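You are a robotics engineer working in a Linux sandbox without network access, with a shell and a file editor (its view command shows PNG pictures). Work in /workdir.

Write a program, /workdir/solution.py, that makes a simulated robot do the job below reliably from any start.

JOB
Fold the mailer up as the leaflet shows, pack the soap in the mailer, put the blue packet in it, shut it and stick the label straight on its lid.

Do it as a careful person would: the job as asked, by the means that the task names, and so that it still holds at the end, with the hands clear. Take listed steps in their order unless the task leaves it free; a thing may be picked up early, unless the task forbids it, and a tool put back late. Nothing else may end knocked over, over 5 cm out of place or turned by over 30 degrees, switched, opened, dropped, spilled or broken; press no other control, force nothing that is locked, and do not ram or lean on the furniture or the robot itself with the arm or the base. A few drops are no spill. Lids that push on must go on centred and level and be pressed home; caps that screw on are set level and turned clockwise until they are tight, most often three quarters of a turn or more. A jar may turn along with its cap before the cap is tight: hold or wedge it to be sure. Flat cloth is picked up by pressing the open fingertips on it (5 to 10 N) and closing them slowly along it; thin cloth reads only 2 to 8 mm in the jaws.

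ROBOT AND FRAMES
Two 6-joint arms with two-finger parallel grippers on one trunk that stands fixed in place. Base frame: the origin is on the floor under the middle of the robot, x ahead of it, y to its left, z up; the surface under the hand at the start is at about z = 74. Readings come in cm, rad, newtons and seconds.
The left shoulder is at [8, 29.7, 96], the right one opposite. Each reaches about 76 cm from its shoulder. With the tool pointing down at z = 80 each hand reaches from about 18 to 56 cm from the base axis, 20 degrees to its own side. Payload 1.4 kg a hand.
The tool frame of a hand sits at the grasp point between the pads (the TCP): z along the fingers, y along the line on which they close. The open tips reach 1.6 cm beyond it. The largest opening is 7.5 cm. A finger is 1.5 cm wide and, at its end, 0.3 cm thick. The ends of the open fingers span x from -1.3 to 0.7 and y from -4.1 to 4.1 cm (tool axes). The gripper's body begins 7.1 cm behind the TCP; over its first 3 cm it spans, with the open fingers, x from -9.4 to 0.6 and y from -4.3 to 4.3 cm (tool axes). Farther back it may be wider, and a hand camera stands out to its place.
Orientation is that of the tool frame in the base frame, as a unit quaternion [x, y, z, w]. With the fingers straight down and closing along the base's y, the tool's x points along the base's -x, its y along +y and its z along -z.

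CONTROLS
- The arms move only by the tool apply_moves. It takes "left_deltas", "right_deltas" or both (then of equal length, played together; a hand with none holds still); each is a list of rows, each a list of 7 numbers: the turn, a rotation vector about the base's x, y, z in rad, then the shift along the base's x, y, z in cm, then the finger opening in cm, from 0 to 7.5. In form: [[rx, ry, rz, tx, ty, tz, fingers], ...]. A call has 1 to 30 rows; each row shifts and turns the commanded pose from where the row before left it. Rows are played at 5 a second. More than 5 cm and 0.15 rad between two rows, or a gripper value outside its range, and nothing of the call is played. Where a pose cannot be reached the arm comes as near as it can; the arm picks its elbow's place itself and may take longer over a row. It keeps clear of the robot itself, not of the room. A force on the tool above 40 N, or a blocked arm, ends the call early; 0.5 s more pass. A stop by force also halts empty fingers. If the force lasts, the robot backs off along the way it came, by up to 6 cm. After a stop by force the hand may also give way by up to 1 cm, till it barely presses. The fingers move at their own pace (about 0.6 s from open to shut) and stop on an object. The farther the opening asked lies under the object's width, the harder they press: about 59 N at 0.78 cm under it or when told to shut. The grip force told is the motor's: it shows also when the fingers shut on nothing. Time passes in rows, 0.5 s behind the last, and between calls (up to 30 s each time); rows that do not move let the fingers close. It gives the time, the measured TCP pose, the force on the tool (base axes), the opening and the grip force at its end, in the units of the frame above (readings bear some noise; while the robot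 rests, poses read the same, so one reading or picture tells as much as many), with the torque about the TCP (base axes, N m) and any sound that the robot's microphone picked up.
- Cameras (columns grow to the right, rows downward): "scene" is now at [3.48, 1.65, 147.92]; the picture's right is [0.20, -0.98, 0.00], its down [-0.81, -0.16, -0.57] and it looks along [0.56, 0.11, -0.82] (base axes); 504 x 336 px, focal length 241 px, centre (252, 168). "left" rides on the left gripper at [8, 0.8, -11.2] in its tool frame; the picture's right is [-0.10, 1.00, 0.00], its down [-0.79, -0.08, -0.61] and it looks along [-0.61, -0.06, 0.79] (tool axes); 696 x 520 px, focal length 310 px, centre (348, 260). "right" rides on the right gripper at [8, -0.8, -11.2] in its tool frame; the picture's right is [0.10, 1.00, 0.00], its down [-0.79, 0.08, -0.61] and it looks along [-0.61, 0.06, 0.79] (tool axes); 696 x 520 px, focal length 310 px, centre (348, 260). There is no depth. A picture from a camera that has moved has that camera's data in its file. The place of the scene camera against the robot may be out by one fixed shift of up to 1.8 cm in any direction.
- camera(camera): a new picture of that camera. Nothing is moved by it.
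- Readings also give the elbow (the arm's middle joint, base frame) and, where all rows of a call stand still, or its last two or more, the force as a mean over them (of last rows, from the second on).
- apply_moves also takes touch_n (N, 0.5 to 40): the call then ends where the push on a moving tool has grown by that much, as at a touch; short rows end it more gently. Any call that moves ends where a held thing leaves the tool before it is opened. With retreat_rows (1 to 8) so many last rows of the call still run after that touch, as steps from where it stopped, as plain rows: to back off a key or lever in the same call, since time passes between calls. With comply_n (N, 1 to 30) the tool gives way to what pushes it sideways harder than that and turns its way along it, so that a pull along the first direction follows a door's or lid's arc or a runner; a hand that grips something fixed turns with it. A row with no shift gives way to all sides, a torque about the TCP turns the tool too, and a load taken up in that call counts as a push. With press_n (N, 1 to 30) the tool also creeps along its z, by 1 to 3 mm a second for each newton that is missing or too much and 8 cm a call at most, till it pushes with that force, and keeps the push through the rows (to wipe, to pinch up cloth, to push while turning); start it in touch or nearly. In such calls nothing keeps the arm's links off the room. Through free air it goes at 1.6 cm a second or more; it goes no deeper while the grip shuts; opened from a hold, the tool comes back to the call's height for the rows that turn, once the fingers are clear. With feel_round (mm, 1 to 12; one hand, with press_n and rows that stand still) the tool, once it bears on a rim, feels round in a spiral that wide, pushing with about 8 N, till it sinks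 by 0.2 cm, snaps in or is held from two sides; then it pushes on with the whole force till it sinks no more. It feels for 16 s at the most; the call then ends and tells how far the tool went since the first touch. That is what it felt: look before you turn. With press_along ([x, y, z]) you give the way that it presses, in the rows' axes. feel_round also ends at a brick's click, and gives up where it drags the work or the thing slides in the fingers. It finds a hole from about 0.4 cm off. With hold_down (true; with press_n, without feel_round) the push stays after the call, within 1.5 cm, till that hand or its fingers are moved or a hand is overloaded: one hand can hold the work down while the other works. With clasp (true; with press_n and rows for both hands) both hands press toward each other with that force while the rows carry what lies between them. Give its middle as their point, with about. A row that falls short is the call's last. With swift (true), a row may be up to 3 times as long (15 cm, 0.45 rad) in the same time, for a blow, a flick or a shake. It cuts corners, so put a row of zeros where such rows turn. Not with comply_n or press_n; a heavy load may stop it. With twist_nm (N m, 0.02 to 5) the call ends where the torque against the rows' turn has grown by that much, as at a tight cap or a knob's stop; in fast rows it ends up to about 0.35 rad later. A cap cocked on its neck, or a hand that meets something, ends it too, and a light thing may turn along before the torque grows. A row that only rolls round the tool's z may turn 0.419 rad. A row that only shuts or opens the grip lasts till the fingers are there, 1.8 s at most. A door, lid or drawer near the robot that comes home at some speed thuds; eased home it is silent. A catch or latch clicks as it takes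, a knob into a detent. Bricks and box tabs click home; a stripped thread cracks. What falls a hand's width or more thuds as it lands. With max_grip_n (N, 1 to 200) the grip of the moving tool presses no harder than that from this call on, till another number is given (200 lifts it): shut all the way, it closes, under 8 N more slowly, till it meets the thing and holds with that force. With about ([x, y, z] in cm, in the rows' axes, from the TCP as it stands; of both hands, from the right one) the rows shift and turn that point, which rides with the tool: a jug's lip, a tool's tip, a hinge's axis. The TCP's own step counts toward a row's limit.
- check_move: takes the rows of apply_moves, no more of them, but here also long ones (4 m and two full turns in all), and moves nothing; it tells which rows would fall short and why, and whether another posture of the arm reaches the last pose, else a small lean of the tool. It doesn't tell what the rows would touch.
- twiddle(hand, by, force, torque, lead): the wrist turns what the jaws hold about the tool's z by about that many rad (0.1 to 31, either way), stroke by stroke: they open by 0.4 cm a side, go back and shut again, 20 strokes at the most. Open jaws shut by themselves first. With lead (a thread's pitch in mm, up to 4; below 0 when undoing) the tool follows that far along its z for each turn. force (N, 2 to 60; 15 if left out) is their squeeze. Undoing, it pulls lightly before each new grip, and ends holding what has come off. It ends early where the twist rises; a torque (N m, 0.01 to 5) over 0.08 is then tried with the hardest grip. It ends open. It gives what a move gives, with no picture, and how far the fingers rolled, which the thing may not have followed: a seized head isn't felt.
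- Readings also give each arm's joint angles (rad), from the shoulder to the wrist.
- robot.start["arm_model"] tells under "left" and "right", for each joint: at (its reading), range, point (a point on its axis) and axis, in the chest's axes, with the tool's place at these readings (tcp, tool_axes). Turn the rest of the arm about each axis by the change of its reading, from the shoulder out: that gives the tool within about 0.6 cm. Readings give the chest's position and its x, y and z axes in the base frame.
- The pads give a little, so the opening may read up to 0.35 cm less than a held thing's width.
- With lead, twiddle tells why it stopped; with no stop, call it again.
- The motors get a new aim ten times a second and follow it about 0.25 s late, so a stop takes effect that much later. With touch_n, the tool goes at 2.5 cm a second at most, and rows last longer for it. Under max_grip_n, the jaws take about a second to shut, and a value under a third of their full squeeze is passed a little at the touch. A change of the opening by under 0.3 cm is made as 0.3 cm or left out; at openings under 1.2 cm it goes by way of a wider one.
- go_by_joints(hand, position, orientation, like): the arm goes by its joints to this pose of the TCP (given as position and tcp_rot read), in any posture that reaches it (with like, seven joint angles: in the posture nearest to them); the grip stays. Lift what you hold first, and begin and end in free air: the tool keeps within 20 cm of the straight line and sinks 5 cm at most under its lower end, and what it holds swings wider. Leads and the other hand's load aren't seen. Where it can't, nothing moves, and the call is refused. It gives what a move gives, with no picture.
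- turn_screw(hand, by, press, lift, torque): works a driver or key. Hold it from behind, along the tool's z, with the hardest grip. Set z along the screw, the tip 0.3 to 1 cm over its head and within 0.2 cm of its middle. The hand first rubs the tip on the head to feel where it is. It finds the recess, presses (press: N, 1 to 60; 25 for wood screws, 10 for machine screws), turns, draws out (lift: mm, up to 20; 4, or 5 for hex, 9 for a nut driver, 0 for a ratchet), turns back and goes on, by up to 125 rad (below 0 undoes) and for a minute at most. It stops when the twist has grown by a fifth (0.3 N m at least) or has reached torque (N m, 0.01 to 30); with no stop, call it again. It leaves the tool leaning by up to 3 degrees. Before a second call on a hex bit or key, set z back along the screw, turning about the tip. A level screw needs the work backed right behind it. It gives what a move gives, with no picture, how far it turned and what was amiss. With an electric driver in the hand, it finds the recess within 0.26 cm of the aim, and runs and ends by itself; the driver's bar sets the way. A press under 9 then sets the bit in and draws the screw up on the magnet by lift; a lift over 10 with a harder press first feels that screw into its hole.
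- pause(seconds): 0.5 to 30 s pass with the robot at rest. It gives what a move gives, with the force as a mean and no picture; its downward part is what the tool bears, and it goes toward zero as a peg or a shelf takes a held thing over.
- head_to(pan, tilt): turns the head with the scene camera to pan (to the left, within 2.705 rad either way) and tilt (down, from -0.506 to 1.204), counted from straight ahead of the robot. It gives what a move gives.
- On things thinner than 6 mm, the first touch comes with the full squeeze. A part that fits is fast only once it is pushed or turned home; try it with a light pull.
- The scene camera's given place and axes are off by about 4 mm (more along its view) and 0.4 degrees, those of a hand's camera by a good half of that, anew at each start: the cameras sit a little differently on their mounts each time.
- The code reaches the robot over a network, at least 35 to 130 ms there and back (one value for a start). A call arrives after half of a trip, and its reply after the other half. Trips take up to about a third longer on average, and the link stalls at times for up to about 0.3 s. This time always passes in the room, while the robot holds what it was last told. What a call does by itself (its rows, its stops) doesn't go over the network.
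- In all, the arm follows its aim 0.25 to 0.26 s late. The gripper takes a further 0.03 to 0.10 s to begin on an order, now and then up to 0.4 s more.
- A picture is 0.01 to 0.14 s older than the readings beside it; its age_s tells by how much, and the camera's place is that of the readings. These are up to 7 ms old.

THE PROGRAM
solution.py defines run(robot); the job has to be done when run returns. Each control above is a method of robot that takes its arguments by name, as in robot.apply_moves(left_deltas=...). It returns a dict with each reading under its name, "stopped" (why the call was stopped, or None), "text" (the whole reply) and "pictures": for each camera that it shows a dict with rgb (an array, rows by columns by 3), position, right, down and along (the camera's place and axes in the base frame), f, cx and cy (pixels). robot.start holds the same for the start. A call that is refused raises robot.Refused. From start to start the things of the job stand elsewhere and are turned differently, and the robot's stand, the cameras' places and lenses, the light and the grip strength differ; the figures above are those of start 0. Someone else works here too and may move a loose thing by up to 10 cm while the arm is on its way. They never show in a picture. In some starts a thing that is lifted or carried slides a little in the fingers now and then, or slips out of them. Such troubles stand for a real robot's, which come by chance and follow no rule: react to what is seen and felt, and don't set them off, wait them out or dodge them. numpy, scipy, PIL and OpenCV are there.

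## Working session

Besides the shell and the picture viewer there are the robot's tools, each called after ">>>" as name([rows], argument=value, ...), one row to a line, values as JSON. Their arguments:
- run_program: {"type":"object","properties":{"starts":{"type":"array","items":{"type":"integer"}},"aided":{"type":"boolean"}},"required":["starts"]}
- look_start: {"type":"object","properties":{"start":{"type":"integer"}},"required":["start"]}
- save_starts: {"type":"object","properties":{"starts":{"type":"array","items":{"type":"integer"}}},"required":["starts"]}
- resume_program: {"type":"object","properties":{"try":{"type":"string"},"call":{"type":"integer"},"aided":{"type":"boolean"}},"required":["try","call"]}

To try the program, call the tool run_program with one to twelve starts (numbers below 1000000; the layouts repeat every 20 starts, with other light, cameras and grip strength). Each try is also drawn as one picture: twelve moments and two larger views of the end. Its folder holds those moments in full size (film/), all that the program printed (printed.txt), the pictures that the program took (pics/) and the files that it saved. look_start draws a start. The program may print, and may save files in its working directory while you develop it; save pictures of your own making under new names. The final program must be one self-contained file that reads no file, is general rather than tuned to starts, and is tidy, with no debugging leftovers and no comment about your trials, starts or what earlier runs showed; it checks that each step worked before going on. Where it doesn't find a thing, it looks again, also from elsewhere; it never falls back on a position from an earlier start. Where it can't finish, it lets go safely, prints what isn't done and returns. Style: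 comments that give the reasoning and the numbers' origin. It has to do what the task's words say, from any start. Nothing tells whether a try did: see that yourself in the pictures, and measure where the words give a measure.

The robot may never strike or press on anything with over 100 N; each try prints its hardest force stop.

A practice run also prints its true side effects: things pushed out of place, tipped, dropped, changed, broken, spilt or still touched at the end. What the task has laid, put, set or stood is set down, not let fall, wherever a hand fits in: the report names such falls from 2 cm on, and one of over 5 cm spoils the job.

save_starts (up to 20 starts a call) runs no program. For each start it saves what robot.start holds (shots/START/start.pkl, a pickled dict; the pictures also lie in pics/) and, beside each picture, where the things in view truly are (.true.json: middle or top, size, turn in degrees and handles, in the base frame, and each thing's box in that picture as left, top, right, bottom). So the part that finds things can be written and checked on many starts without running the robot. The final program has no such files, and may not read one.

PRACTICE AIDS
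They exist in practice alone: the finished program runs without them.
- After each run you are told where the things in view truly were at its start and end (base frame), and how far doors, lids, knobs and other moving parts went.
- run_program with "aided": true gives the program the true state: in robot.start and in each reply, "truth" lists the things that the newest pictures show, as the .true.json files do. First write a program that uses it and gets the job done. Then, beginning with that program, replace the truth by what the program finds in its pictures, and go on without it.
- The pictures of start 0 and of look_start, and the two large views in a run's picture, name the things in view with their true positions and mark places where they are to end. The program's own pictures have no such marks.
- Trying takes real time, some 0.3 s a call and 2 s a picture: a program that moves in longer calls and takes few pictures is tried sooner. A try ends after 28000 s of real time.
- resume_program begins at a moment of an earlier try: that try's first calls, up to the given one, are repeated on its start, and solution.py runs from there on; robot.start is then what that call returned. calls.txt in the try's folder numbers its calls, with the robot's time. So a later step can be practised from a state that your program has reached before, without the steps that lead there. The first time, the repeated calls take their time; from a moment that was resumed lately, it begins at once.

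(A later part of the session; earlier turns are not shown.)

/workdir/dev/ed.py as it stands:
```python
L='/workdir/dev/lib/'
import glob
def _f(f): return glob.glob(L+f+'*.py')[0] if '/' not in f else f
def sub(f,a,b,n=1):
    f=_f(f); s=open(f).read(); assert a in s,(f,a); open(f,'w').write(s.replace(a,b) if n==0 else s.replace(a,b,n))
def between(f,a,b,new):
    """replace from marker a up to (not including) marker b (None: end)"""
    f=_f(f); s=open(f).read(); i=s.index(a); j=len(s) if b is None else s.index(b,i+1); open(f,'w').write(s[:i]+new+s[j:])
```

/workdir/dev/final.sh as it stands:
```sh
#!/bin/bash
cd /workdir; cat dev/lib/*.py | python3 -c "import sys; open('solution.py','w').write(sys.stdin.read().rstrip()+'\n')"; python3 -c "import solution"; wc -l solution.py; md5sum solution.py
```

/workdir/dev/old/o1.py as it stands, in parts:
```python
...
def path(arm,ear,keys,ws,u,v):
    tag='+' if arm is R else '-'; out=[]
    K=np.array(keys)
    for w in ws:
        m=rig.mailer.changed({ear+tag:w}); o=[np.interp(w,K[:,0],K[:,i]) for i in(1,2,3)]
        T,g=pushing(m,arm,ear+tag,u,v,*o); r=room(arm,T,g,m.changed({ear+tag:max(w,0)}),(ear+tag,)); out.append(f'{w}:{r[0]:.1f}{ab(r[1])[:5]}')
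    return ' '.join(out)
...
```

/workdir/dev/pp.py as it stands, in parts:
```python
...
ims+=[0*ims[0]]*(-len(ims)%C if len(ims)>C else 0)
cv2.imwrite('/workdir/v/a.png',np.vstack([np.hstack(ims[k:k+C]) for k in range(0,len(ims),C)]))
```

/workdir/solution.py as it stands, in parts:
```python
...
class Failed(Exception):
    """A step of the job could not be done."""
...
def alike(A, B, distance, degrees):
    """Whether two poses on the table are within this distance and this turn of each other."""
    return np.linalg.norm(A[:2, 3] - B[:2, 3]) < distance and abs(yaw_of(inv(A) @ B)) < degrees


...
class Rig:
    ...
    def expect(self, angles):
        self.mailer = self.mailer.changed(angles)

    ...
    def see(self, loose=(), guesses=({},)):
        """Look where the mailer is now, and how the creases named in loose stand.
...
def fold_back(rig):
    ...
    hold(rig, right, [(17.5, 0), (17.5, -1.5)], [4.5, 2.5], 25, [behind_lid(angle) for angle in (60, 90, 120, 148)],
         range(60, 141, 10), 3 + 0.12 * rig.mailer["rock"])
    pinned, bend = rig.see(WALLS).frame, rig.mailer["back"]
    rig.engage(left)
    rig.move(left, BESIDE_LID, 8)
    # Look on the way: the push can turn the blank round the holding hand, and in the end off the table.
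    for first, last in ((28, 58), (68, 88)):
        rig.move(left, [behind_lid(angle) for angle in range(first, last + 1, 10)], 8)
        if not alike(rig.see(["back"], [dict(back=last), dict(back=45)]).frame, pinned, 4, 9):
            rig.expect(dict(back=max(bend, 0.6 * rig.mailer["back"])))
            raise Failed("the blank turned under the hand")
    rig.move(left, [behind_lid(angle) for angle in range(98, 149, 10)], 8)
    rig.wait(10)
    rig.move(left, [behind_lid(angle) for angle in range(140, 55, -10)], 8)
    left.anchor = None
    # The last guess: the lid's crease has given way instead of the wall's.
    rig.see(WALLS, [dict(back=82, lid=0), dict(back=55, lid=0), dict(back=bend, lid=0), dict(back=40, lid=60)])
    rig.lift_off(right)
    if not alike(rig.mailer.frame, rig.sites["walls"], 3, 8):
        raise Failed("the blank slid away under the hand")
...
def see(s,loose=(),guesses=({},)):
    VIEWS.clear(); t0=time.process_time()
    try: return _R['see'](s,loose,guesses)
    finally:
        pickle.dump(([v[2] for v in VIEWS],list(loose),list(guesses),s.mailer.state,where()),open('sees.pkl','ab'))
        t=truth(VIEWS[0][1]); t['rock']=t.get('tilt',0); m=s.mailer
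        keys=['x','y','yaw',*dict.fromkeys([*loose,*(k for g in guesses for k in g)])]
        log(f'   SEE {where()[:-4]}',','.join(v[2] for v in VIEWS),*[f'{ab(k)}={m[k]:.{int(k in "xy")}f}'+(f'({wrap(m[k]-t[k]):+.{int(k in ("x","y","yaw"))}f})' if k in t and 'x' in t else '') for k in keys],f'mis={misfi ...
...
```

>>> resume_program(try="107_start283", call=149, aided=true)

```text
start 283: the program ran to its end; ended at 460 s after 65 calls; force stops 1, the hardest at 40 N; side effects: none; picture: runs/116_start283/film.png
truly, at the start (base frame, cm): mailer middle [37.1, 0.1, 74.1], turned -84.0 degrees; soap middle [57.1, 25.3, 74.9], turned -99.0 degrees; mailer inside top [37.5, 0.1, 74.3], turned -84.0 degrees; blue packet middle [35.8, 36.7, 74.8], turned -66.0 degrees; label middle [54.3, -26.1, 81.5], turned -86.0 degrees; mailer right front ear middle [30.6, -11.9, 74.1], turned to -0.0 degrees (shut 90.0, open 0.0); mailer right outer wall middle [38.3, -11.8, 74.1], turned to -0.0 degrees (shut 90.0, open 0.0); mailer right wall top middle [38.7, -14.8, 74.1], turned to -0.0 degrees (shut 90.0, open 0.0); mailer front wall middle [29.3, -0.7, 74.1], turned to 0.0 degrees (shut 90.0, open 0.0); mailer right inner wall middle [39.0, -17.7, 74.1], turned to 0.0 degrees (shut 90.0, open 0.0); mailer right back ear middle [45.9, -10.2, 74.1], turned to 0.0 degrees (shut 90.0, open 0.0); mailer back wall middle [44.8, 0.9, 74.1], turned to -0.0 degrees (shut 90.0, open 0.0); folded red t-shirt middle [41.9, 55.5, 77.1], turned -89.0 degrees; mailer left front ear middle [28.3, 10.4, 74.1], turned to -0.0 degrees (shut 90.0, open 0.0); mailer right lid wing middle [53.6, -8.3, 74.1], turned to 0.0 degrees (shut 90.0, open 0.0); mailer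 left outer wall middle [35.8, 12.0, 74.1], turned to -0.0 degrees (shut 90.0, open 0.0)
truly, at the end (base frame, cm): mailer middle [32.9, 5.8, 74.2], turned -94.0 degrees; soap middle [50.8, 36.8, 74.9], turned -89.0 degrees; mailer inside top [33.3, 5.8, 74.3], turned -94.0 degrees; blue packet middle [35.8, 36.7, 74.8], turned -66.0 degrees; label middle [54.3, -26.1, 81.5], turned -86.0 degrees; mailer right inner wall middle [31.5, -12.0, 74.2], turned to 0.4 degrees (shut 90.0, open 0.0); mailer right wall top middle [31.7, -9.1, 74.2], turned to -0.4 degrees (shut 90.0, open 0.0); mailer right outer wall middle [32.0, -6.2, 74.2], turned to 0.0 degrees (shut 90.0, open 0.0); mailer right front ear middle [26.6, -5.0, 76.6], turned to -1.2 degrees (shut 90.0, open 0.0); mailer right back ear middle [37.5, -5.8, 76.6], turned to -1.2 degrees (shut 90.0, open 0.0); mailer left lid wing middle [40.0, 15.4, 84.4], turned to 0.0 degrees (shut 90.0, open 0.0); mailer tuck flap middle [39.8, 5.3, 91.6], turned to 0.7 degrees (shut 90.0, open 0.0); mailer lid middle [39.2, 5.3, 84.4], turned to 3.0 degrees (shut 90.0, open 0.0); mailer right lid wing middle [38.4, -4.8, 84.4], turned to 0.0 degrees (shut 90.0, open 0.0); mailer left back ear middle [39.3, 16.6, 76.6], turned to -1.2 degrees (shut 90.0, open 0.0); mailer back wall middle [38.4, 5.4, 76.8], turned to 81.9 degrees (shut 90.0, open 0.0)
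truly, parts that move: mailer right front ear turns from 90 (shut) to 0 (open) degrees: -0 at the start, -1.3 to -0 on the way, -1.2 at the end; mailer right outer wall turns from 90 (shut) to 0 (open) degrees: -0 at the start, -0 to 2.8 on the way, 0 at the end; mailer right wall top turns from 90 (shut) to 0 (open) degrees: -0 at the start, -0.4 to 1.8 on the way, -0.4 at the end; mailer front wall turns from 90 (shut) to 0 (open) degrees: 0 at the start, 0 to 85.5 on the way, 83.9 at the end; mailer right inner wall turns from 90 (shut) to 0 (open) degrees: 0 at the start, 0 to 1 on the way, 0.4 at the end; mailer right back ear turns from 90 (shut) to 0 (open) degrees: 0 at the start, -8 to 0 on the way, -1.2 at the end; mailer back wall turns from 90 (shut) to 0 (open) degrees: -0 at the start, -0 to 82 on the way, 81.9 at the end; mailer left front ear turns from 90 (shut) to 0 (open) degrees: -0 at the start, -0 to 1 on the way, 1 at the end
```

```bash
cd /workdir && cut -c1-130 runs/116_start283/log.txt | tail -n +6
```

```text
STEP 3 folding the back wall call 154 t=327 real=12
   SEE see_walls:2 155s x=19.1(+0.6) y=1.2(-0.2) yaw=-48(-0.4) front=81 back=36 rock=-0(-0) mis=0.000 3s |
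350 drag:19 travel R |
   SEE drag:21 157s x=19.0(+0.5) y=1.2(-0.2) yaw=-48(-0.1) mis=0.000 0s |
351 drag:22 follow R |
356 drag:23 follow R e-1.1,-0.1,-0.3 F-4,-1,4 | x=24.3 y=-1.2 yaw=-35 back=32 feeder=58.8,-25.8,77.7,-86,0
357 drag:25 follow R e0.1,-0.1,-0.6 |
   SEE drag:26 161s x=24.8(+0.4) y=-1.3(-0.0) yaw=-36(-0.5) floor=0 front=81(-3) back=36(+3) lid=0(+0) tuck=0 fe+=0(+1) be+=0(+1) 
366 tow:3 rest R |
373 drag:19 travel L |
   SEE drag:21 164s,165l x=24.7(+0.3) y=-1.8(-0.5) yaw=-35(-0.2) mis=0.000 0s |
374 drag:22 follow L |
379 drag:23 follow L e-0.7,-0.2,-0.2 F-2,1,6 | x=30.4 y=0.2 yaw=-31
380 drag:25 follow L e-0.0,0.1,-0.6 |
   SEE drag:26 169s,170l x=30.9(+0.4) y=-0.1(-0.3) yaw=-31(-0.4) floor=0 front=81(-3) back=36(+4) lid=0(+0) tuck=0 fe+=0(+1) be+=0
383 drag:19 travel L |
388 drag:19 travel R |
   SEE drag:21 173s,174l,175r x=31.0(+0.5) y=-0.1(-0.3) yaw=-32(-0.6) mis=0.000 0s |
389 drag:22 follow L R |
397 drag:23 follow L e-0.3,-0.5,-0.2 F-1,-0,7 R e2.4,0.6,-0.5 F4,-1,5 | x=32.0 y=4.5 yaw=-66
398 drag:25 follow L e-0.0,-0.2,-0.5 R e0.0,-0.0,-0.9 |
   SEE drag:26 180s,181l,182r x=32.3(+0.4) y=4.2(-0.3) yaw=-68(-0.8) floor=0 front=81(-3) back=36(+4) lid=0(+0) tuck=0 fe+=0(+1) b
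403 drag:19 travel L |
406 drag:19 travel R |
   SEE drag:21 185s,186l,187r x=32.3(+0.4) y=4.2(-0.3) yaw=-67(-0.1) mis=0.000 0s |
408 drag:22 follow L R |
413 drag:23 follow L e-1.1,0.3,-0.3 F-4,1,4 R e1.7,0.3,-0.4 F3,-1,6 | x=32.9 y=5.8 yaw=-94
414 drag:25 follow L e-0.0,0.0,-0.5 R e-0.1,0.1,-0.6 |
   SEE drag:26 191s,192l,193r x=33.3(+0.4) y=5.6(-0.2) yaw=-95(-0.3) floor=0 front=81 back=36 lid=0 tuck=0 fe+=0(+1) be+=0(+1) win
419 fold_back:6 approach L |
426 hold:9 travel R |
427 hold:10 go R |
428 hold:11 press R |
429 hold:11 press R e-0.1,0.0,0.4 F-1,-2,13 |
430 hold:11 press R e-0.1,0.1,0.6 F0,-1,18 |
431 hold:11 press R e-0.2,0.1,0.7 F-0,-3,23 |
432 hold:11 press R e-0.2,0.1,0.8 F-0,-3,23 |
433 hold:11 press R e-0.2,0.1,0.9 F0,-4,27 |
   SEE fold_back:10 203s x=33.4(+0.5) y=5.6(-0.2) yaw=-95(-0.3) front=73(-11) back=31 mis=0.000 0s |
436 fold_back:12 move L |
438 fold_back:15 move L | tilt=5 z=1.1 side+=3 lid=3 back=57
   SEE fold_back:16 206s x=33.8(+0.9) y=5.8(+0.1) yaw=-97(-2.5) back=54(-3) mis=0.000 0s |
440 fold_back:15 move L e0.4,0.2,-0.1 | be+=-3 lid=7 back=82
   SEE fold_back:16 208s,209l x=33.8(+0.9) y=5.5(-0.2) yaw=-97(-3.1) back=85(+3) mis=0.001 0s |
444 fold_back:19 move L | tilt=0 z=0.1 lid=16 side+=0
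454 fold_back:20 wait | lid=13 be+=-8
458 fold_back:21 move L | be+=-1 lid=3
   SEE fold_back:24 213s x=33.4(+0.5) y=5.6(-0.2) yaw=-95(-0.2) front=74 back=84(+2) lid=0(-3) mis=0.000 0s |
460 fold_back:25 lift_off R |
DONE x=32.9 y=5.8 yaw=-94.2 back=82 front=84 lid=3
UNTIL call 214
END 459.9 real 218
```

```bash
cd /workdir && python3 - <<'E'
import sys; sys.path.insert(0,'dev')
from ed import *
sub('f_','''        if not alike(rig.see(["back"], [dict(back=last), dict(back=45)]).frame, pinned, 4, 9):
            rig.expect(dict(back=max(bend, 0.6 * rig.mailer["back"])))
            raise Failed("the blank turned under the hand")
''','''        seen = rig.see(["back"], [dict(back=last), dict(back=45)])
        rig.expect(dict(back=0.6 * last))       # as it would stand if the push ended here
        if not alike(seen.frame, pinned, 4, 9):     # the push lifts one end, which looks like a turn of 3 degrees
            raise Failed("the blank turned under the hand")
''')
E
dev/final.sh; sed -n '/^def fold_back/,/^def take_front/p' solution.py; awk 'length>120' solution.py | wc -l; grep -n "drag(" solution.py
```

```text
2528 solution.py
31ca08beded08994affd661345ba72e8  solution.py
def fold_back(rig):
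    left, right = rig.arms
    if not alike(see_walls(rig).frame, rig.sites["walls"], 3, 8):
        slide_blank(rig, rig.sites["walls"])
    if rig.mailer["back"] > 72:
        return
    rig.approach(left, BESIDE_LID[0])
    rig.engage(left)
    hold(rig, right, [(17.5, 0), (17.5, -1.5)], [4.5, 2.5], 25, [behind_lid(angle) for angle in (60, 90, 120, 148)],
         range(60, 141, 10), 3 + 0.12 * rig.mailer["rock"])
    pinned, bend = rig.see(WALLS).frame, rig.mailer["back"]
    rig.engage(left)
    rig.move(left, BESIDE_LID, 8)
    # Look on the way: the push can turn the blank round the holding hand, and in the end off the table.
    for first, last in ((28, 58), (68, 88)):
        rig.move(left, [behind_lid(angle) for angle in range(first, last + 1, 10)], 8)
        seen = rig.see(["back"], [dict(back=last), dict(back=45)])
        rig.expect(dict(back=0.6 * last))       # as it would stand if the push ended here
        if not alike(seen.frame, pinned, 4, 9):     # the push lifts one end, which looks like a turn of 3 degrees
            raise Failed("the blank turned under the hand")
    rig.move(left, [behind_lid(angle) for angle in range(98, 149, 10)], 8)
    rig.wait(10)
    rig.move(left, [behind_lid(angle) for angle in range(140, 55, -10)], 8)
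    left.anchor = None
    # The last guess: the lid's crease has given way instead of the wall's.
    rig.see(WALLS, [dict(back=82, lid=0), dict(back=55, lid=0), dict(back=bend, lid=0), dict(back=40, lid=60)])
    rig.lift_off(right)
    if not alike(rig.mailer.frame, rig.sites["walls"], 3, 8):
        raise Failed("the blank slid away under the hand")
    if rig.mailer["back"] < 72:
        raise Failed("the back wall did not stay up")


def take_front(rig, arm):
0
1359:        while not drag(rig, rows, rig.arms):
1372:    if np.linalg.norm(step) < 3 or not any(drag(rig, rows, [arm]) for arm in rig.arms):
1389:def drag(rig, rows, arms):
```

>>> run_program(starts=[285,286,287,288,289,290,291,292,293,294])

```text
start 285: the program ran to its end; ended at 1005 s after 616 calls; force stops 0; side effects: none; picture: runs/117_start285/film.png
truly, at the start (base frame, cm): mailer middle [51.5, 0.7, 74.1], turned 112.0 degrees; soap middle [45.6, 39.4, 74.9], turned -132.0 degrees; mailer inside top [51.2, 0.5, 74.3], turned 112.0 degrees; blue packet middle [36.3, 23.8, 74.8], turned -73.0 degrees; label middle [49.3, -33.8, 81.5], turned -103.0 degrees; mailer tuck flap middle [30.5, -7.8, 74.1], turned to -0.0 degrees (shut 90.0, open 0.0); mailer lid middle [37.2, -5.1, 74.1], turned to -0.0 degrees (shut 90.0, open 0.0); mailer left lid wing middle [40.9, -14.5, 74.1], turned to 0.0 degrees (shut 90.0, open 0.0); mailer right lid wing middle [33.4, 4.2, 74.1], turned to 0.0 degrees (shut 90.0, open 0.0); mailer back wall middle [44.3, -2.2, 74.1], turned to -0.0 degrees (shut 90.0, open 0.0); mailer left back ear middle [48.6, -12.6, 74.1], turned to 0.0 degrees (shut 90.0, open 0.0); mailer right back ear middle [40.2, 8.2, 74.1], turned to 0.0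 degrees (shut 90.0, open 0.0); mailer right inner wall middle [44.8, 17.3, 74.1], turned to 0.0 degrees (shut 90.0, open 0.0); mailer right wall top middle [45.9, 14.6, 74.1], turned to -0.0 degrees (shut 90.0, open 0.0); mailer right outer wall middle [47.0, 11.8, 74.1], turned to -0.0 degrees (shut 90.0, open 0.0); mailer left outer wall middle [56.0, -10.4, 74.1], turned to -0.0 degrees (shut 90.0, open 0.0)
truly, at the end (base frame, cm): label middle [41.0, 3.8, 79.4], turned -91.0 degrees; folded red t-shirt middle [46.9, 60.5, 77.1], turned -89.0 degrees; folded red t-shirt middle [47.2, 60.9, 75.0], turned -91.0 degrees; bottle cap middle [43.7, -75.5, 75.1], turned 90.0 degrees; label feeder middle [53.8, -34.8, 77.7], turned -103.0 degrees; mailer left wall top middle [41.1, 14.6, 79.5], turned to 81.6 degrees (shut 90.0, open 0.0); mailer left outer wall middle [41.1, 15.0, 76.8], turned to 89.5 degrees (shut 90.0, open 0.0)
truly, parts that move: mailer tuck flap turns from 90 (shut) to 0 (open) degrees: -0 at the start, -0 to 142.6 on the way, 88.2 at the end; mailer lid turns from 90 (shut) to 0 (open) degrees: -0 at the start, -4.3 to 91.5 on the way, 91.4 at the end; mailer left lid wing turns from 90 (shut) to 0 (open) degrees: 0 at the start, 0 to 141.4 on the way, 88.8 at the end; mailer right lid wing turns from 90 (shut) to 0 (open) degrees: 0 at the start, 0 to 144.6 on the way, 88.8 at the end; mailer back wall turns from 90 (shut) to 0 (open) degrees: -0 at the start, -0 to 91.4 on the way, 91.2 at the end; mailer left back ear turns from 90 (shut) to 0 (open) degrees: 0 at the start, -1.1 to 137.4 on the way, 89.5 at the end; mailer right back ear turns from 90 (shut) to 0 (open) degrees: 0 at the start, -8.4 to 133.9 on the way, 89.5 at the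 end; mailer right inner wall turns from 90 (shut) to 0 (open) degrees: 0 at the start, -0.1 to 110.4 on the way, 97.9 at the end
The label lies 0.2 cm from its place, turned by 0.5 degrees.
The mailer is folded, packed, shut and labelled.

start 286: the program ran to its end; ended at 1049 s after 629 calls; force stops 0; side effects: none; picture: runs/117_start286/film.png
truly, at the start (base frame, cm): mailer middle [41.2, -10.7, 74.1], turned 129.0 degrees; soap middle [40.1, 23.2, 74.9], turned -146.0 degrees; mailer inside top [40.9, -11.0, 74.3], turned 129.0 degrees; blue packet middle [48.3, 36.2, 74.8], turned -116.0 degrees; label middle [56.8, -36.5, 81.5], turned -129.0 degrees; mailer right inner wall middle [29.9, 3.1, 74.1], turned to 0.0 degrees (shut 90.0, open 0.0); mailer right wall top middle [31.7, 0.9, 74.1], turned to -0.0 degrees (shut 90.0, open 0.0); mailer right front ear middle [40.0, 2.8, 74.1], turned to -0.0 degrees (shut 90.0, open 0.0); mailer right outer wall middle [33.6, -1.4, 74.1], turned to -0.0 degrees (shut 90.0, open 0.0); mailer back wall middle [35.1, -15.7, 74.1], turned to -0.0 degrees (shut 90.0, open 0.0); mailer right back ear middle [28.2, -6.9, 74.1], turned to 0.0 degrees (shut 90.0, open 0.0); mailer lid middle [29.2, -20.5, 74.1], turned to -0.0 degrees (shut 90.0, open 0.0); mailer right lid wing middle [22.8, -12.7, 74.1], turned to 0.0 degrees (shut 90.0, open 0.0); mailer tuck flap middle [23.6, -25.1, 74.1], turned to -0.0 degrees (shut 90.0, open 0.0); mailer left lid wing middle [35.6, -28.4, 74.1], turned to 0.0 degrees (shut 90.0, open 0.0); mailer left back ear middle [42.3, -24.3, 74.1], turned to 0.0 degrees (shut 90.0, open 0.0)
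truly, at the end (base frame, cm): label middle [39.0, 3.7, 79.4], turned -91.0 degrees; folded red t-shirt middle [41.9, 55.5, 77.1], turned -89.0 degrees; folded red t-shirt middle [42.2, 55.9, 75.0], turned -91.0 degrees; bottle cap middle [38.7, -80.5, 75.1], turned 90.0 degrees; mailer left wall top middle [38.9, 14.4, 79.5], turned to 79.7 degrees (shut 90.0, open 0.0); label feeder middle [60.3, -39.3, 77.7], turned -129.0 degrees; mailer left outer wall middle [38.9, 14.7, 76.8], turned to 89.6 degrees (shut 90.0, open 0.0)
truly, parts that move: mailer right inner wall turns from 90 (shut) to 0 (open) degrees: 0 at the start, 0 to 103.9 on the way, 96.2 at the end; mailer right wall top turns from 90 (shut) to 0 (open) degrees: -0 at the start, -0.4 to 97.9 on the way, 83 at the end; mailer right front ear turns from 90 (shut) to 0 (open) degrees: -0 at the start, -12.1 to 139.6 on the way, 89.4 at the end; mailer right outer wall turns from 90 (shut) to 0 (open) degrees: -0 at the start, -0 to 90.5 on the way, 89.5 at the end; mailer back wall turns from 90 (shut) to 0 (open) degrees: -0 at the start, -0 to 91.5 on the way, 91.2 at the end; mailer right back ear turns from 90 (shut) to 0 (open) degrees: 0 at the start, -8.1 to 138.7 on the way, 89.5 at the end; mailer lid turns from 90 (shut) to 0 (open) degrees: -0 at the start, -3.2 to 91.5 on the way, 91.4 at the end; mailer right lid wing turns from 90 (shut) to 0 (open) degrees: 0 at the start, 0 to 144.9 on the way, 88.8 at the end
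Trouble in making room: the soap slipped out of the fingers.
The label lies 0.2 cm from its place, turned by 0.5 degrees.
The mailer is folded, packed, shut and labelled.

start 287: the program ran to its end; ended at 934 s after 566 calls; force stops 0; side effects: none; picture: runs/117_start287/film.png
truly, at the start (base frame, cm): mailer middle [39.9, -0.3, 74.2], turned -70.0 degrees; soap middle [32.6, 39.2, 74.9], turned -1.0 degrees; mailer inside top [40.3, -0.2, 74.3], turned -70.0 degrees; blue packet middle [68.9, 31.7, 74.8], turned -19.0 degrees; label middle [52.2, -21.8, 81.5], turned -82.0 degrees; mailer right front ear middle [36.5, -13.5, 74.2], turned to -0.0 degrees (shut 90.0, open 0.0); mailer front wall middle [32.6, -2.9, 74.2], turned to 0.0 degrees (shut 90.0, open 0.0); mailer left inner wall middle [33.9, 16.5, 74.2], turned to 0.0 degrees (shut 90.0, open 0.0); mailer right outer wall middle [44.0, -11.6, 74.1], turned to 0.0 degrees (shut 90.0, open 0.0); mailer left wall top middle [34.9, 13.8, 74.2], turned to -0.0 degrees (shut 90.0, open 0.0); mailer right wall top middle [45.0, -14.4, 74.2], turned to -0.0 degrees (shut 90.0, open 0.0); mailer left outer wall middle [35.9, 11.0, 74.2], turned to 0.0 degrees (shut 90.0, open 0.0); mailer right inner wall middle [45.9, -17.2, 74.2], turned to -0.0 degrees (shut 90.0, open 0.0); mailer left back ear middle [43.4, 12.8, 74.2], turned to 0.0 degrees (shut 90.0, open 0.0); mailer left front ear middle [28.9, 7.7, 74.2], turned to 0.0 degrees (shut 90.0, open 0.0); mailer right back ear middle [50.9, -8.3, 74.1], turned to 0.0 degrees (shut 90.0, open 0.0)
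truly, at the end (base frame, cm): label middle [41.4, 3.4, 79.4], turned -89.0 degrees; folded red t-shirt middle [46.9, 65.5, 77.1], turned -89.0 degrees; folded red t-shirt middle [47.2, 65.9, 75.0], turned -91.0 degrees; bottle cap middle [43.7, -70.5, 75.1], turned 90.0 degrees; refill bottle middle [52.7, -76.5, 80.9], turned 4.0 degrees; mailer left wall top middle [40.9, 14.5, 79.5], turned to 81.2 degrees (shut 90.0, open 0.0); mailer left outer wall middle [40.9, 14.9, 76.8], turned to 89.5 degrees (shut 90.0, open 0.0)
truly, parts that move: mailer right front ear turns from 90 (shut) to 0 (open) degrees: -0 at the start, -13 to 138.1 on the way, 89.5 at the end; mailer front wall turns from 90 (shut) to 0 (open) degrees: 0 at the start, 0 to 142.6 on the way, 89.3 at the end; mailer left inner wall turns from 90 (shut) to 0 (open) degrees: 0 at the start, 0 to 107.6 on the way, 98 at the end; mailer right outer wall turns from 90 (shut) to 0 (open) degrees: 0 at the start, 0 to 90.5 on the way, 89.6 at the end; mailer left wall top turns from 90 (shut) to 0 (open) degrees: -0 at the start, -0 to 98.8 on the way, 81.2 at the end; mailer right wall top turns from 90 (shut) to 0 (open) degrees: -0 at the start, -0.3 to 92 on the way, 77 at the end; mailer left outer wall turns from 90 (shut) to 0 (open) degrees: 0 at the start, 0 to 90.5 on the way, 89.5 at the end; mailer right inner wall turns from 90 (shut) to 0 (open) degrees: -0 at the start, -0.1 to 111.2 on the way, 102 at the end
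The label lies 0.3 cm from its place, turned by 1.0 degrees.
The mailer is folded, packed, shut and labelled.

start 288: the program ran to its end; ended at 1109 s after 639 calls; force stops 0; side effects: none; picture: runs/117_start288/film.png
truly, at the start (base frame, cm): mailer middle [33.2, -1.6, 74.1], turned 135.0 degrees; soap middle [35.6, 38.7, 74.9], turned -123.0 degrees; mailer inside top [32.9, -1.9, 74.3], turned 135.0 degrees; blue packet middle [47.4, 26.3, 74.8], turned -37.0 degrees; label middle [39.8, -30.1, 81.5], turned -97.0 degrees; mailer back wall middle [27.6, -7.1, 74.1], turned to -0.0 degrees (shut 90.0, open 0.0); mailer left back ear middle [35.6, -15.0, 74.1], turned to 0.0 degrees (shut 90.0, open 0.0); mailer right front ear middle [30.8, 11.8, 74.1], turned to -0.0 degrees (shut 90.0, open 0.0); mailer left outer wall middle [41.6, -10.2, 74.1], turned to -0.0 degrees (shut 90.0, open 0.0); mailer left lid wing middle [29.3, -19.7, 74.1], turned to 0.0 degrees (shut 90.0, open 0.0); mailer lid middle [22.2, -12.5, 74.1], turned to -0.0 degrees (shut 90.0, open 0.0); mailer left wall top middle [43.7, -12.3, 74.1], turned to -0.0 degrees (shut 90.0, open 0.0); mailer left inner wall middle [45.8, -14.3, 74.1], turned to -0.0 degrees (shut 90.0, open 0.0); mailer front wall middle [38.7, 3.9, 74.1], turned to 0.0 degrees (shut 90.0, open 0.0); mailer left front ear middle [46.5, -4.2, 74.1], turned to -0.0 degrees (shut 90.0, open 0.0); mailer right outer wall middle [24.8, 6.9, 74.1], turned to -0.0 degrees (shut 90.0, open 0.0)
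truly, at the end (base frame, cm): label middle [40.1, 3.8, 79.4], turned -92.0 degrees; folded red t-shirt middle [36.9, 60.5, 77.1], turned -89.0 degrees; folded red t-shirt middle [37.2, 61.0, 75.0], turned -91.0 degrees; bottle cap middle [33.7, -75.5, 75.1], turned 90.0 degrees; label feeder middle [44.3, -30.7, 77.7], turned -97.0 degrees; refill bottle middle [42.7, -81.5, 80.9], turned 4.0 degrees; mailer left wall top middle [40.5, 14.8, 79.5], turned to 79.6 degrees (shut 90.0, open 0.0); refill bottle middle [51.2, -81.5, 80.9], turned 51.0 degrees; mailer left outer wall middle [40.5, 15.1, 76.8], turned to 89.6 degrees (shut 90.0, open 0.0)
truly, parts that move: mailer back wall turns from 90 (shut) to 0 (open) degrees: -0 at the start, -0 to 91.4 on the way, 91.2 at the end; mailer left back ear turns from 90 (shut) to 0 (open) degrees: 0 at the start, -1.1 to 140 on the way, 89.5 at the end; mailer right front ear turns from 90 (shut) to 0 (open) degrees: -0 at the start, -11.5 to 139.5 on the way, 89.4 at the end; mailer left outer wall turns from 90 (shut) to 0 (open) degrees: -0 at the start, -0 to 90.5 on the way, 89.6 at the end; mailer left lid wing turns from 90 (shut) to 0 (open) degrees: 0 at the start, 0 to 141.8 on the way, 88.8 at the end; mailer lid turns from 90 (shut) to 0 (open) degrees: -0 at the start, -0.7 to 91.4 on the way, 91.4 at the end; mailer left wall top turns from 90 (shut) to 0 (open) degrees: -0 at the start, -0 to 98.8 on the way, 79.6 at the end; mailer left inner wall turns from 90 (shut) to 0 (open) degrees: -0 at the start, -0 to 109.5 on the way, 99.5 at the end
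The label lies 0.3 cm from its place, turned by 0.5 degrees.
The mailer is folded, packed, shut and labelled.

start 289: the program ran to its end; ended at 1063 s after 609 calls; force stops 0; side effects: none; picture: runs/117_start289/film.png
truly, at the start (base frame, cm): mailer middle [33.5, -1.5, 74.1], turned -135.0 degrees; soap middle [43.5, 25.7, 74.9], turned -119.0 degrees; mailer inside top [33.8, -1.7, 74.3], turned -135.0 degrees; blue packet middle [27.2, 27.4, 74.8], turned -166.0 degrees; label middle [45.2, -34.3, 81.5], turned -74.0 degrees; mailer left front ear middle [36.1, 11.9, 74.1], turned to -0.0 degrees (shut 90.0, open 0.0); mailer left wall top middle [44.2, 9.1, 74.1], turned to -0.0 degrees (shut 90.0, open 0.0); mailer left inner wall middle [46.2, 11.1, 74.1], turned to -0.0 degrees (shut 90.0, open 0.0); mailer left outer wall middle [42.0, 7.0, 74.1], turned to -0.0 degrees (shut 90.0, open 0.0); mailer right outer wall middle [25.0, -9.9, 74.1], turned to -0.0 degrees (shut 90.0, open 0.0); mailer front wall middle [28.1, 4.0, 74.1], turned to 0.0 degrees (shut 90.0, open 0.0); mailer right wall top middle [22.9, -12.0, 74.1], turned to -0.0 degrees (shut 90.0, open 0.0); mailer right front ear middle [20.2, -3.9, 74.1], turned to -0.0 degrees (shut 90.0, open 0.0); mailer right back ear middle [31.0, -14.8, 74.1], turned to 0.0 degrees (shut 90.0, open 0.0); mailer right inner wall middle [20.8, -14.1, 74.1], turned to 0.0 degrees (shut 90.0, open 0.0); mailer back wall middle [39.0, -7.0, 74.1], turned to -0.0 degrees (shut 90.0, open 0.0)
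truly, at the end (base frame, cm): label middle [41.8, 3.9, 79.4], turned -89.0 degrees; folded red t-shirt middle [36.9, 60.5, 77.1], turned -89.0 degrees; folded red t-shirt middle [37.2, 61.0, 75.0], turned -91.0 degrees; bottle cap middle [33.7, -75.5, 75.1], turned 90.0 degrees; label feeder middle [49.6, -33.0, 77.7], turned -74.0 degrees; refill bottle middle [42.7, -81.5, 80.9], turned 4.0 degrees; refill bottle middle [51.2, -81.5, 80.9], turned 51.0 degrees; mailer left wall top middle [41.3, 14.8, 79.5], turned to 80.8 degrees (shut 90.0, open 0.0)
truly, parts that move: mailer left front ear turns from 90 (shut) to 0 (open) degrees: -0 at the start, -11.2 to 143.3 on the way, 89.4 at the end; mailer left wall top turns from 90 (shut) to 0 (open) degrees: -0 at the start, -0 to 98.7 on the way, 80.8 at the end; mailer left inner wall turns from 90 (shut) to 0 (open) degrees: -0 at the start, -0 to 109.5 on the way, 98.3 at the end; mailer left outer wall turns from 90 (shut) to 0 (open) degrees: -0 at the start, -0 to 90.5 on the way, 89.5 at the end; mailer right outer wall turns from 90 (shut) to 0 (open) degrees: -0 at the start, -0 to 90.5 on the way, 89.5 at the end; mailer front wall turns from 90 (shut) to 0 (open) degrees: 0 at the start, 0 to 141.8 on the way, 89.2 at the end; mailer right wall top turns from 90 (shut) to 0 (open) degrees: -0 at the start, -0.4 to 99.3 on the way, 82.2 at the end; mailer right front ear turns from 90 (shut) to 0 (open) degrees: -0 at the start, -11.2 to 137.9 on the way, 89.4 at the end
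The label lies 0.3 cm from its place, turned by 1.0 degrees.
The mailer is folded, packed, shut and labelled.

start 290: the program ran to its end; ended at 1030 s after 613 calls; force stops 0; side effects: none; picture: runs/117_start290/film.png
truly, at the start (base frame, cm): mailer middle [27.3, -8.6, 74.1], turned -91.0 degrees; soap middle [46.9, 10.6, 74.9], turned 84.0 degrees; mailer inside top [27.7, -8.6, 74.3], turned -91.0 degrees; blue packet middle [37.5, 18.0, 74.8], turned -68.0 degrees; label middle [44.8, -46.1, 81.5], turned -84.0 degrees; mailer right wall top middle [26.9, -23.5, 74.1], turned to 0.0 degrees (shut 90.0, open 0.0); mailer right back ear middle [34.7, -19.9, 74.1], turned to 0.0 degrees (shut 90.0, open 0.0); mailer right inner wall middle [26.9, -26.4, 74.1], turned to 0.0 degrees (shut 90.0, open 0.0); mailer right outer wall middle [27.0, -20.5, 74.1], turned to -0.0 degrees (shut 90.0, open 0.0); mailer right lid wing middle [42.6, -19.0, 74.1], turned to 0.0 degrees (shut 90.0, open 0.0); mailer right front ear middle [19.4, -19.6, 74.1], turned to -0.0 degrees (shut 90.0, open 0.0); mailer back wall middle [35.1, -8.7, 74.1], turned to -0.0 degrees (shut 90.0, open 0.0); mailer lid middle [42.7, -8.9, 74.1], turned to -0.0 degrees (shut 90.0, open 0.0); folded red t-shirt middle [41.9, 50.5, 77.1], turned -89.0 degrees; mailer front wall middle [19.5, -8.4, 74.1], turned to -0.0 degrees (shut 90.0, open 0.0); folded red t-shirt middle [42.2, 50.9, 75.0], turned -91.0 degrees
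truly, at the end (base frame, cm): label middle [38.8, 3.8, 79.4], turned -90.0 degrees; folded red t-shirt middle [41.9, 50.5, 77.1], turned -89.0 degrees; folded red t-shirt middle [42.2, 50.9, 75.0], turned -91.0 degrees; label feeder middle [49.3, -45.6, 77.7], turned -84.0 degrees; bottle cap middle [38.7, -85.5, 75.1], turned 90.0 degrees; mailer left wall top middle [38.8, 14.7, 79.5], turned to 80.5 degrees (shut 90.0, open 0.0)
truly, parts that move: mailer right wall top turns from 90 (shut) to 0 (open) degrees: 0 at the start, -0.4 to 98.8 on the way, 81.5 at the end; mailer right back ear turns from 90 (shut) to 0 (open) degrees: 0 at the start, -7.4 to 134.7 on the way, 89.5 at the end; mailer right inner wall turns from 90 (shut) to 0 (open) degrees: 0 at the start, 0 to 109.3 on the way, 97.6 at the end; mailer right outer wall turns from 90 (shut) to 0 (open) degrees: -0 at the start, -0 to 90.5 on the way, 89.5 at the end; mailer right lid wing turns from 90 (shut) to 0 (open) degrees: 0 at the start, 0 to 144.4 on the way, 88.8 at the end; mailer right front ear turns from 90 (shut) to 0 (open) degrees: -0 at the start, -13.8 to 140.4 on the way, 89.4 at the end; mailer back wall turns from 90 (shut) to 0 (open) degrees: -0 at the start, -0 to 91.4 on the way, 91.2 at the end; mailer lid turns from 90 (shut) to 0 (open) degrees: -0 at the start, -2.7 to 91.5 on the way, 91.4 at the end
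The label lies 0.1 cm from its place, turned by 1.0 degrees.
The mailer is folded, packed, shut and labelled.

start 291: the program ran to its end; ended at 1020 s after 601 calls; force stops 0; side effects: none; picture: runs/117_start291/film.png
truly, at the start (base frame, cm): mailer middle [41.8, -10.1, 74.1], turned -33.0 degrees; soap middle [51.7, 29.8, 74.9], turned 121.0 degrees; mailer inside top [42.0, -9.8, 74.3], turned -33.0 degrees; blue packet middle [29.4, 7.4, 74.8], turned 67.0 degrees; label middle [36.6, -40.2, 81.5], turned -60.0 degrees; mailer left back ear middle [36.6, 2.5, 74.1], turned to 0.0 degrees (shut 90.0, open 0.0); mailer left lid wing middle [41.8, 8.4, 74.1], turned to 0.0 degrees (shut 90.0, open 0.0); mailer left inner wall middle [26.8, -0.3, 74.1], turned to -0.0 degrees (shut 90.0, open 0.0); mailer left wall top middle [29.2, -1.9, 74.1], turned to -0.0 degrees (shut 90.0, open 0.0); mailer front wall middle [37.5, -16.6, 74.1], turned to 0.0 degrees (shut 90.0, open 0.0); mailer left outer wall middle [31.7, -3.5, 74.1], turned to -0.0 degrees (shut 90.0, open 0.0); mailer left front ear middle [28.2, -10.3, 74.1], turned to -0.0 degrees (shut 90.0, open 0.0); label feeder middle [40.6, -37.9, 77.7], turned -60.0 degrees; mailer right front ear middle [46.9, -22.7, 74.1], turned to -0.0 degrees (shut 90.0, open 0.0); mailer back wall middle [46.1, -3.6, 74.1], turned to -0.0 degrees (shut 90.0, open 0.0); mailer lid middle [50.3, 2.8, 74.1], turned to -0.0 degrees (shut 90.0, open 0.0)
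truly, at the end (base frame, cm): label middle [41.3, -3.8, 79.4], turned -84.0 degrees; folded red t-shirt middle [41.9, 55.5, 77.1], turned -89.0 degrees; folded red t-shirt middle [42.2, 55.9, 75.0], turned -91.0 degrees; label feeder middle [40.6, -37.9, 77.7], turned -60.0 degrees
truly, parts that move: mailer left back ear turns from 90 (shut) to 0 (open) degrees: 0 at the start, -1.2 to 139.4 on the way, 89.5 at the end; mailer left lid wing turns from 90 (shut) to 0 (open) degrees: 0 at the start, 0 to 139.6 on the way, 88.8 at the end; mailer left inner wall turns from 90 (shut) to 0 (open) degrees: -0 at the start, -0 to 110.3 on the way, 98.1 at the end; mailer left wall top turns from 90 (shut) to 0 (open) degrees: -0 at the start, -0 to 99.5 on the way, 81 at the end; mailer front wall turns from 90 (shut) to 0 (open) degrees: 0 at the start, 0 to 141.8 on the way, 89.3 at the end; mailer left outer wall turns from 90 (shut) to 0 (open) degrees: -0 at the start, -0 to 90.5 on the way, 89.5 at the end; mailer left front ear turns from 90 (shut) to 0 (open) degrees: -0 at the start, -11.2 to 140.3 on the way, 89.4 at the end; mailer right front ear turns from 90 (shut) to 0 (open) degrees: -0 at the start, -11.2 to 140.7 on the way, 89.4 at the end
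The label lies 0.3 cm from its place, turned by 1.5 degrees.
The mailer is folded, packed, shut and labelled.

start 292: the program ran to its end; ended at 1139 s after 633 calls; force stops 0; side effects: none; picture: runs/117_start292/film.png
truly, at the start (base frame, cm): mailer middle [48.4, -17.4, 74.1], turned -16.0 degrees; soap middle [32.8, 33.6, 74.9], turned -144.0 degrees; mailer inside top [48.5, -17.0, 74.3], turned -16.0 degrees; blue packet middle [30.4, 2.0, 74.8], turned -117.0 degrees; label middle [53.7, -37.1, 81.5], turned -79.0 degrees; mailer left front ear middle [35.5, -21.6, 74.1], turned to -0.0 degrees (shut 90.0, open 0.0); mailer front wall middle [46.2, -24.8, 74.1], turned to 0.0 degrees (shut 90.0, open 0.0); mailer left outer wall middle [36.9, -14.0, 74.1], turned to -0.0 degrees (shut 90.0, open 0.0); mailer left lid wing middle [43.0, 0.3, 74.1], turned to 0.0 degrees (shut 90.0, open 0.0); mailer left back ear middle [39.8, -6.9, 74.1], turned to 0.0 degrees (shut 90.0, open 0.0); mailer left inner wall middle [31.2, -12.4, 74.1], turned to -0.0 degrees (shut 90.0, open 0.0); mailer left wall top middle [34.0, -13.2, 74.1], turned to -0.0 degrees (shut 90.0, open 0.0); label feeder middle [58.2, -36.2, 77.7], turned -79.0 degrees; mailer right front ear middle [57.1, -27.9, 74.1], turned to -0.0 degrees (shut 90.0, open 0.0); mailer back wall middle [50.6, -9.9, 74.1], turned to -0.0 degrees (shut 90.0, open 0.0); mailer right outer wall middle [59.9, -20.7, 74.1], turned to -0.0 degrees (shut 90.0, open 0.0)
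truly, at the end (base frame, cm): label middle [40.4, 4.3, 79.4], turned -89.0 degrees; folded red t-shirt middle [46.9, 55.5, 77.1], turned -89.0 degrees; folded red t-shirt middle [47.2, 55.9, 75.0], turned -91.0 degrees; bottle cap middle [43.7, -80.5, 75.1], turned 90.0 degrees; label feeder middle [58.2, -36.2, 77.7], turned -79.0 degrees; mailer left wall top middle [40.6, 15.2, 79.5], turned to 80.4 degrees (shut 90.0, open 0.0)
truly, parts that move: mailer left front ear turns from 90 (shut) to 0 (open) degrees: -0 at the start, -14.2 to 138.1 on the way, 89.4 at the end; mailer front wall turns from 90 (shut) to 0 (open) degrees: 0 at the start, 0 to 143.2 on the way, 89.3 at the end; mailer left outer wall turns from 90 (shut) to 0 (open) degrees: -0 at the start, -0 to 90.5 on the way, 89.5 at the end; mailer left lid wing turns from 90 (shut) to 0 (open) degrees: 0 at the start, 0 to 141.7 on the way, 88.8 at the end; mailer left back ear turns from 90 (shut) to 0 (open) degrees: 0 at the start, -1.1 to 136.5 on the way, 89.5 at the end; mailer left inner wall turns from 90 (shut) to 0 (open) degrees: -0 at the start, -0.1 to 109.4 on the way, 98.7 at the end; mailer left wall top turns from 90 (shut) to 0 (open) degrees: -0 at the start, -0.1 to 99.4 on the way, 80.4 at the end; mailer right front ear turns from 90 (shut) to 0 (open) degrees: -0 at the start, -14.2 to 143.4 on the way, 89.4 at the end
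Trouble in folding the front wall: a place is out of the right hand's reach.
The label lies 0.3 cm from its place, turned by 1.0 degrees.
The mailer is folded, packed, shut and labelled.

start 293: the program ran to its end; ended at 940 s after 558 calls; force stops 0; side effects: none; picture: runs/117_start293/film.png
truly, at the start (base frame, cm): mailer middle [37.9, 12.6, 74.1], turned -71.0 degrees; soap middle [28.6, 44.7, 74.9], turned -161.0 degrees; mailer inside top [38.2, 12.8, 74.3], turned -71.0 degrees; blue packet middle [45.7, 39.8, 74.8], turned -179.0 degrees; label middle [32.6, -28.8, 81.5], turned -79.0 degrees; mailer right front ear middle [34.3, -0.5, 74.1], turned to -0.0 degrees (shut 90.0, open 0.0); mailer front wall middle [30.5, 10.1, 74.1], turned to 0.0 degrees (shut 90.0, open 0.0); mailer left inner wall middle [31.9, 29.5, 74.1], turned to -0.0 degrees (shut 90.0, open 0.0); mailer left wall top middle [32.9, 26.8, 74.1], turned to -0.0 degrees (shut 90.0, open 0.0); mailer left front ear middle [26.9, 20.7, 74.1], turned to -0.0 degrees (shut 90.0, open 0.0); mailer right outer wall middle [41.8, 1.3, 74.1], turned to -0.0 degrees (shut 90.0, open 0.0); mailer left outer wall middle [33.9, 23.9, 74.1], turned to -0.0 degrees (shut 90.0, open 0.0); mailer right wall top middle [42.8, -1.5, 74.1], turned to -0.0 degrees (shut 90.0, open 0.0); mailer right inner wall middle [43.8, -4.3, 74.1], turned to 0.0 degrees (shut 90.0, open 0.0); mailer left back ear middle [41.4, 25.7, 74.1], turned to 0.0 degrees (shut 90.0, open 0.0); mailer right back ear middle [48.8, 4.6, 74.1], turned to 0.0 degrees (shut 90.0, open 0.0)
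truly, at the end (base frame, cm): label middle [39.7, 4.6, 79.4], turned -89.0 degrees; bottle cap middle [38.7, -65.5, 75.1], turned 90.0 degrees; folded red t-shirt middle [41.9, 70.5, 77.1], turned -89.0 degrees; label feeder middle [37.1, -27.9, 77.7], turned -79.0 degrees; folded red t-shirt middle [42.2, 70.9, 75.0], turned -91.0 degrees; refill bottle middle [47.7, -71.5, 80.9], turned 4.0 degrees; refill bottle middle [47.7, -80.0, 80.9], turned -90.0 degrees; refill bottle middle [56.2, -71.5, 80.9], turned 51.0 degrees; mailer left wall top middle [39.5, 15.4, 79.5], turned to 82.0 degrees (shut 90.0, open 0.0)
truly, parts that move: mailer right front ear turns from 90 (shut) to 0 (open) degrees: -0 at the start, -11.5 to 142 on the way, 89.4 at the end; mailer front wall turns from 90 (shut) to 0 (open) degrees: 0 at the start, 0 to 141.9 on the way, 89.3 at the end; mailer left inner wall turns from 90 (shut) to 0 (open) degrees: -0 at the start, -0 to 109.8 on the way, 97.2 at the end; mailer left wall top turns from 90 (shut) to 0 (open) degrees: -0 at the start, -0 to 99.5 on the way, 82 at the end; mailer left front ear turns from 90 (shut) to 0 (open) degrees: -0 at the start, -11.5 to 145 on the way, 89.4 at the end; mailer right outer wall turns from 90 (shut) to 0 (open) degrees: -0 at the start, -0 to 90.5 on the way, 89.5 at the end; mailer left outer wall turns from 90 (shut) to 0 (open) degrees: -0 at the start, -0 to 90.5 on the way, 89.5 at the end; mailer right wall top turns from 90 (shut) to 0 (open) degrees: -0 at the start, -0.3 to 98.6 on the way, 83.1 at the end
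The label lies 0.2 cm from its place, turned by 0.5 degrees.
The mailer is folded, packed, shut and labelled.

start 294: the program ran to its end; ended at 1034 s after 597 calls; force stops 0; side effects: none; picture: runs/117_start294/film.png
truly, at the start (base frame, cm): mailer middle [38.5, 2.7, 74.1], turned -78.0 degrees; soap middle [32.8, 30.0, 74.9], turned 158.0 degrees; mailer inside top [38.9, 2.7, 74.3], turned -78.0 degrees; blue packet middle [51.0, 23.3, 74.8], turned 52.0 degrees; label middle [46.1, -30.4, 81.5], turned -126.0 degrees; mailer right front ear middle [33.3, -9.9, 74.1], turned to 0.0 degrees (shut 90.0, open 0.0); mailer front wall middle [30.9, 1.1, 74.1], turned to 0.0 degrees (shut 90.0, open 0.0); mailer right outer wall middle [40.9, -9.1, 74.2], turned to 0.0 degrees (shut 90.0, open 0.0); mailer right wall top middle [41.5, -12.0, 74.2], turned to -0.0 degrees (shut 90.0, open 0.0); mailer right inner wall middle [42.1, -14.9, 74.2], turned to -0.0 degrees (shut 90.0, open 0.0); mailer left front ear middle [28.8, 12.1, 74.1], turned to -0.0 degrees (shut 90.0, open 0.0); mailer left inner wall middle [35.0, 20.2, 74.1], turned to -0.0 degrees (shut 90.0, open 0.0); mailer left wall top middle [35.5, 17.4, 74.1], turned to -0.0 degrees (shut 90.0, open 0.0); mailer left outer wall middle [36.1, 14.4, 74.1], turned to -0.0 degrees (shut 90.0, open 0.0); mailer right back ear middle [48.3, -6.8, 74.2], turned to 0.0 degrees (shut 90.0, open 0.0); mailer back wall middle [46.2, 4.2, 74.2], turned to 0.0 degrees (shut 90.0, open 0.0)
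truly, at the end (base frame, cm): label middle [41.6, 3.6, 79.4], turned -90.0 degrees; folded red t-shirt middle [41.9, 60.5, 77.1], turned -89.0 degrees; folded red t-shirt middle [42.2, 60.9, 75.0], turned -91.0 degrees; bottle cap middle [38.7, -75.5, 75.1], turned 90.0 degrees; label feeder middle [49.8, -33.1, 77.7], turned -126.0 degrees; refill bottle middle [47.7, -81.5, 80.9], turned 4.0 degrees; mailer left wall top middle [41.0, 14.7, 79.5], turned to 81.7 degrees (shut 90.0, open 0.0)
truly, parts that move: mailer right front ear turns from 90 (shut) to 0 (open) degrees: 0 at the start, -9.8 to 141.2 on the way, 89.4 at the end; mailer front wall turns from 90 (shut) to 0 (open) degrees: 0 at the start, 0 to 141.1 on the way, 89.3 at the end; mailer right outer wall turns from 90 (shut) to 0 (open) degrees: 0 at the start, 0 to 90.5 on the way, 89.5 at the end; mailer right wall top turns from 90 (shut) to 0 (open) degrees: -0 at the start, -0.2 to 98.5 on the way, 81 at the end; mailer right inner wall turns from 90 (shut) to 0 (open) degrees: -0 at the start, -0 to 106.8 on the way, 98.1 at the end; mailer left front ear turns from 90 (shut) to 0 (open) degrees: -0 at the start, -9.8 to 143.2 on the way, 89.4 at the end; mailer left inner wall turns from 90 (shut) to 0 (open) degrees: -0 at the start, -0 to 110.1 on the way, 97.4 at the end; mailer left wall top turns from 90 (shut) to 0 (open) degrees: -0 at the start, -0 to 99.4 on the way, 81.7 at the end
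The label lies 0.4 cm from its place, turned by 0.0 degrees.
The mailer is folded, packed, shut and labelled.
```

```bash
cd /workdir && cp solution.py dev/solution_117.py && rm -rf dev/lib_117 && cp -r dev/lib dev/lib_117 && cat dev/sheet.py && ls runs/117_start285/film
```

```text
import sys,glob,os
from PIL import Image,ImageDraw
# usage: sheet.py run out cols scale [names...]   (hand pictures are turned upright)
run=glob.glob(f'/workdir/runs/{int(sys.argv[1]):03d}_*')[0]; out=sys.argv[2]; cols=int(sys.argv[3]); sc=float(sys.argv[4])
fs=[]
for n in sys.argv[5:]: fs+=sorted(glob.glob(f'{run}/pics/{n}*.png'))
if not sys.argv[5:]: fs=[f for f in sorted(glob.glob(f'{run}/pics/*.png')) if '/000_' not in f]
ims=[Image.open(f) for f in fs]
w=int(max(i.width for i in ims)*sc);h=int(max(i.height for i in ims)*sc)
W=Image.new('RGB',(w*cols,h*((len(fs)+cols-1)//cols)))
for i,(f,im) in enumerate(zip(fs,ims)):
    if 'scene' not in f: im=im.rotate(180)
    k=min(w/im.width,h/im.height); im=im.resize((int(im.width*k),int(im.height*k)),Image.LANCZOS)
    ImageDraw.Draw(im).text((3,3),os.path.basename(f),fill=(255,255,0)); W.paste(im,(w*(i%cols),h*(i//cols)))
W.save('/workdir/v/'+out+'.png'); print([os.path.basename(f) for f in fs])
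00_0s.png
01_136s.png
02_335s.png
03_501s.png
04_600s.png
05_682s.png
06_746s.png
07_788s.png
08_833s.png
09_877s.png
10_957s.png
11_1005s.png
```

```bash
cd /workdir && cat > dev/ends.py <<'E'
"""ends.py RUN: for each start, the head's view just after packing, and its last view"""
import sys,glob,re,cv2,numpy as np
cells=[]
for d in sorted(glob.glob(f'/workdir/runs/{int(sys.argv[1]):03d}_*')):
    fs=sorted(glob.glob(d+'/pics/*_scene.png')); ims=[cv2.imread(f) for f in fs]
    def blue(im):
        c=im[110:250,200:330].astype(int); return np.count_nonzero((c[...,0]>c[...,1]+25)&(c[...,0]>c[...,2]+40))
    late=range(int(.6*len(fs)),len(fs)); k=max(late,key=lambda k:blue(ims[k]))
    film=cv2.imread(sorted(glob.glob(d+'/film/*.png'))[-1])
    a=cv2.resize(ims[k][115:235,195:335],(210,180),interpolation=cv2.INTER_CUBIC)
    last=cv2.imread(sorted(glob.glob(d+'/pics/*.png'))[-1]); b=cv2.resize(last,(240,180),interpolation=cv2.INTER_AREA)
    c=np.hstack([a,b]); cv2.putText(c,d.split('start')[-1],(2,14),0,.5,(0,255,255),1); cells.append(c)
cells+=[0*cells[0]]*(-len(cells)%3)
cv2.imwrite('/workdir/v/a.png',np.vstack([np.hstack(cells[k:k+3]) for k in range(0,len(cells),3)]))
E
python3 dev/ends.py 117
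```

```text
(no output)
```

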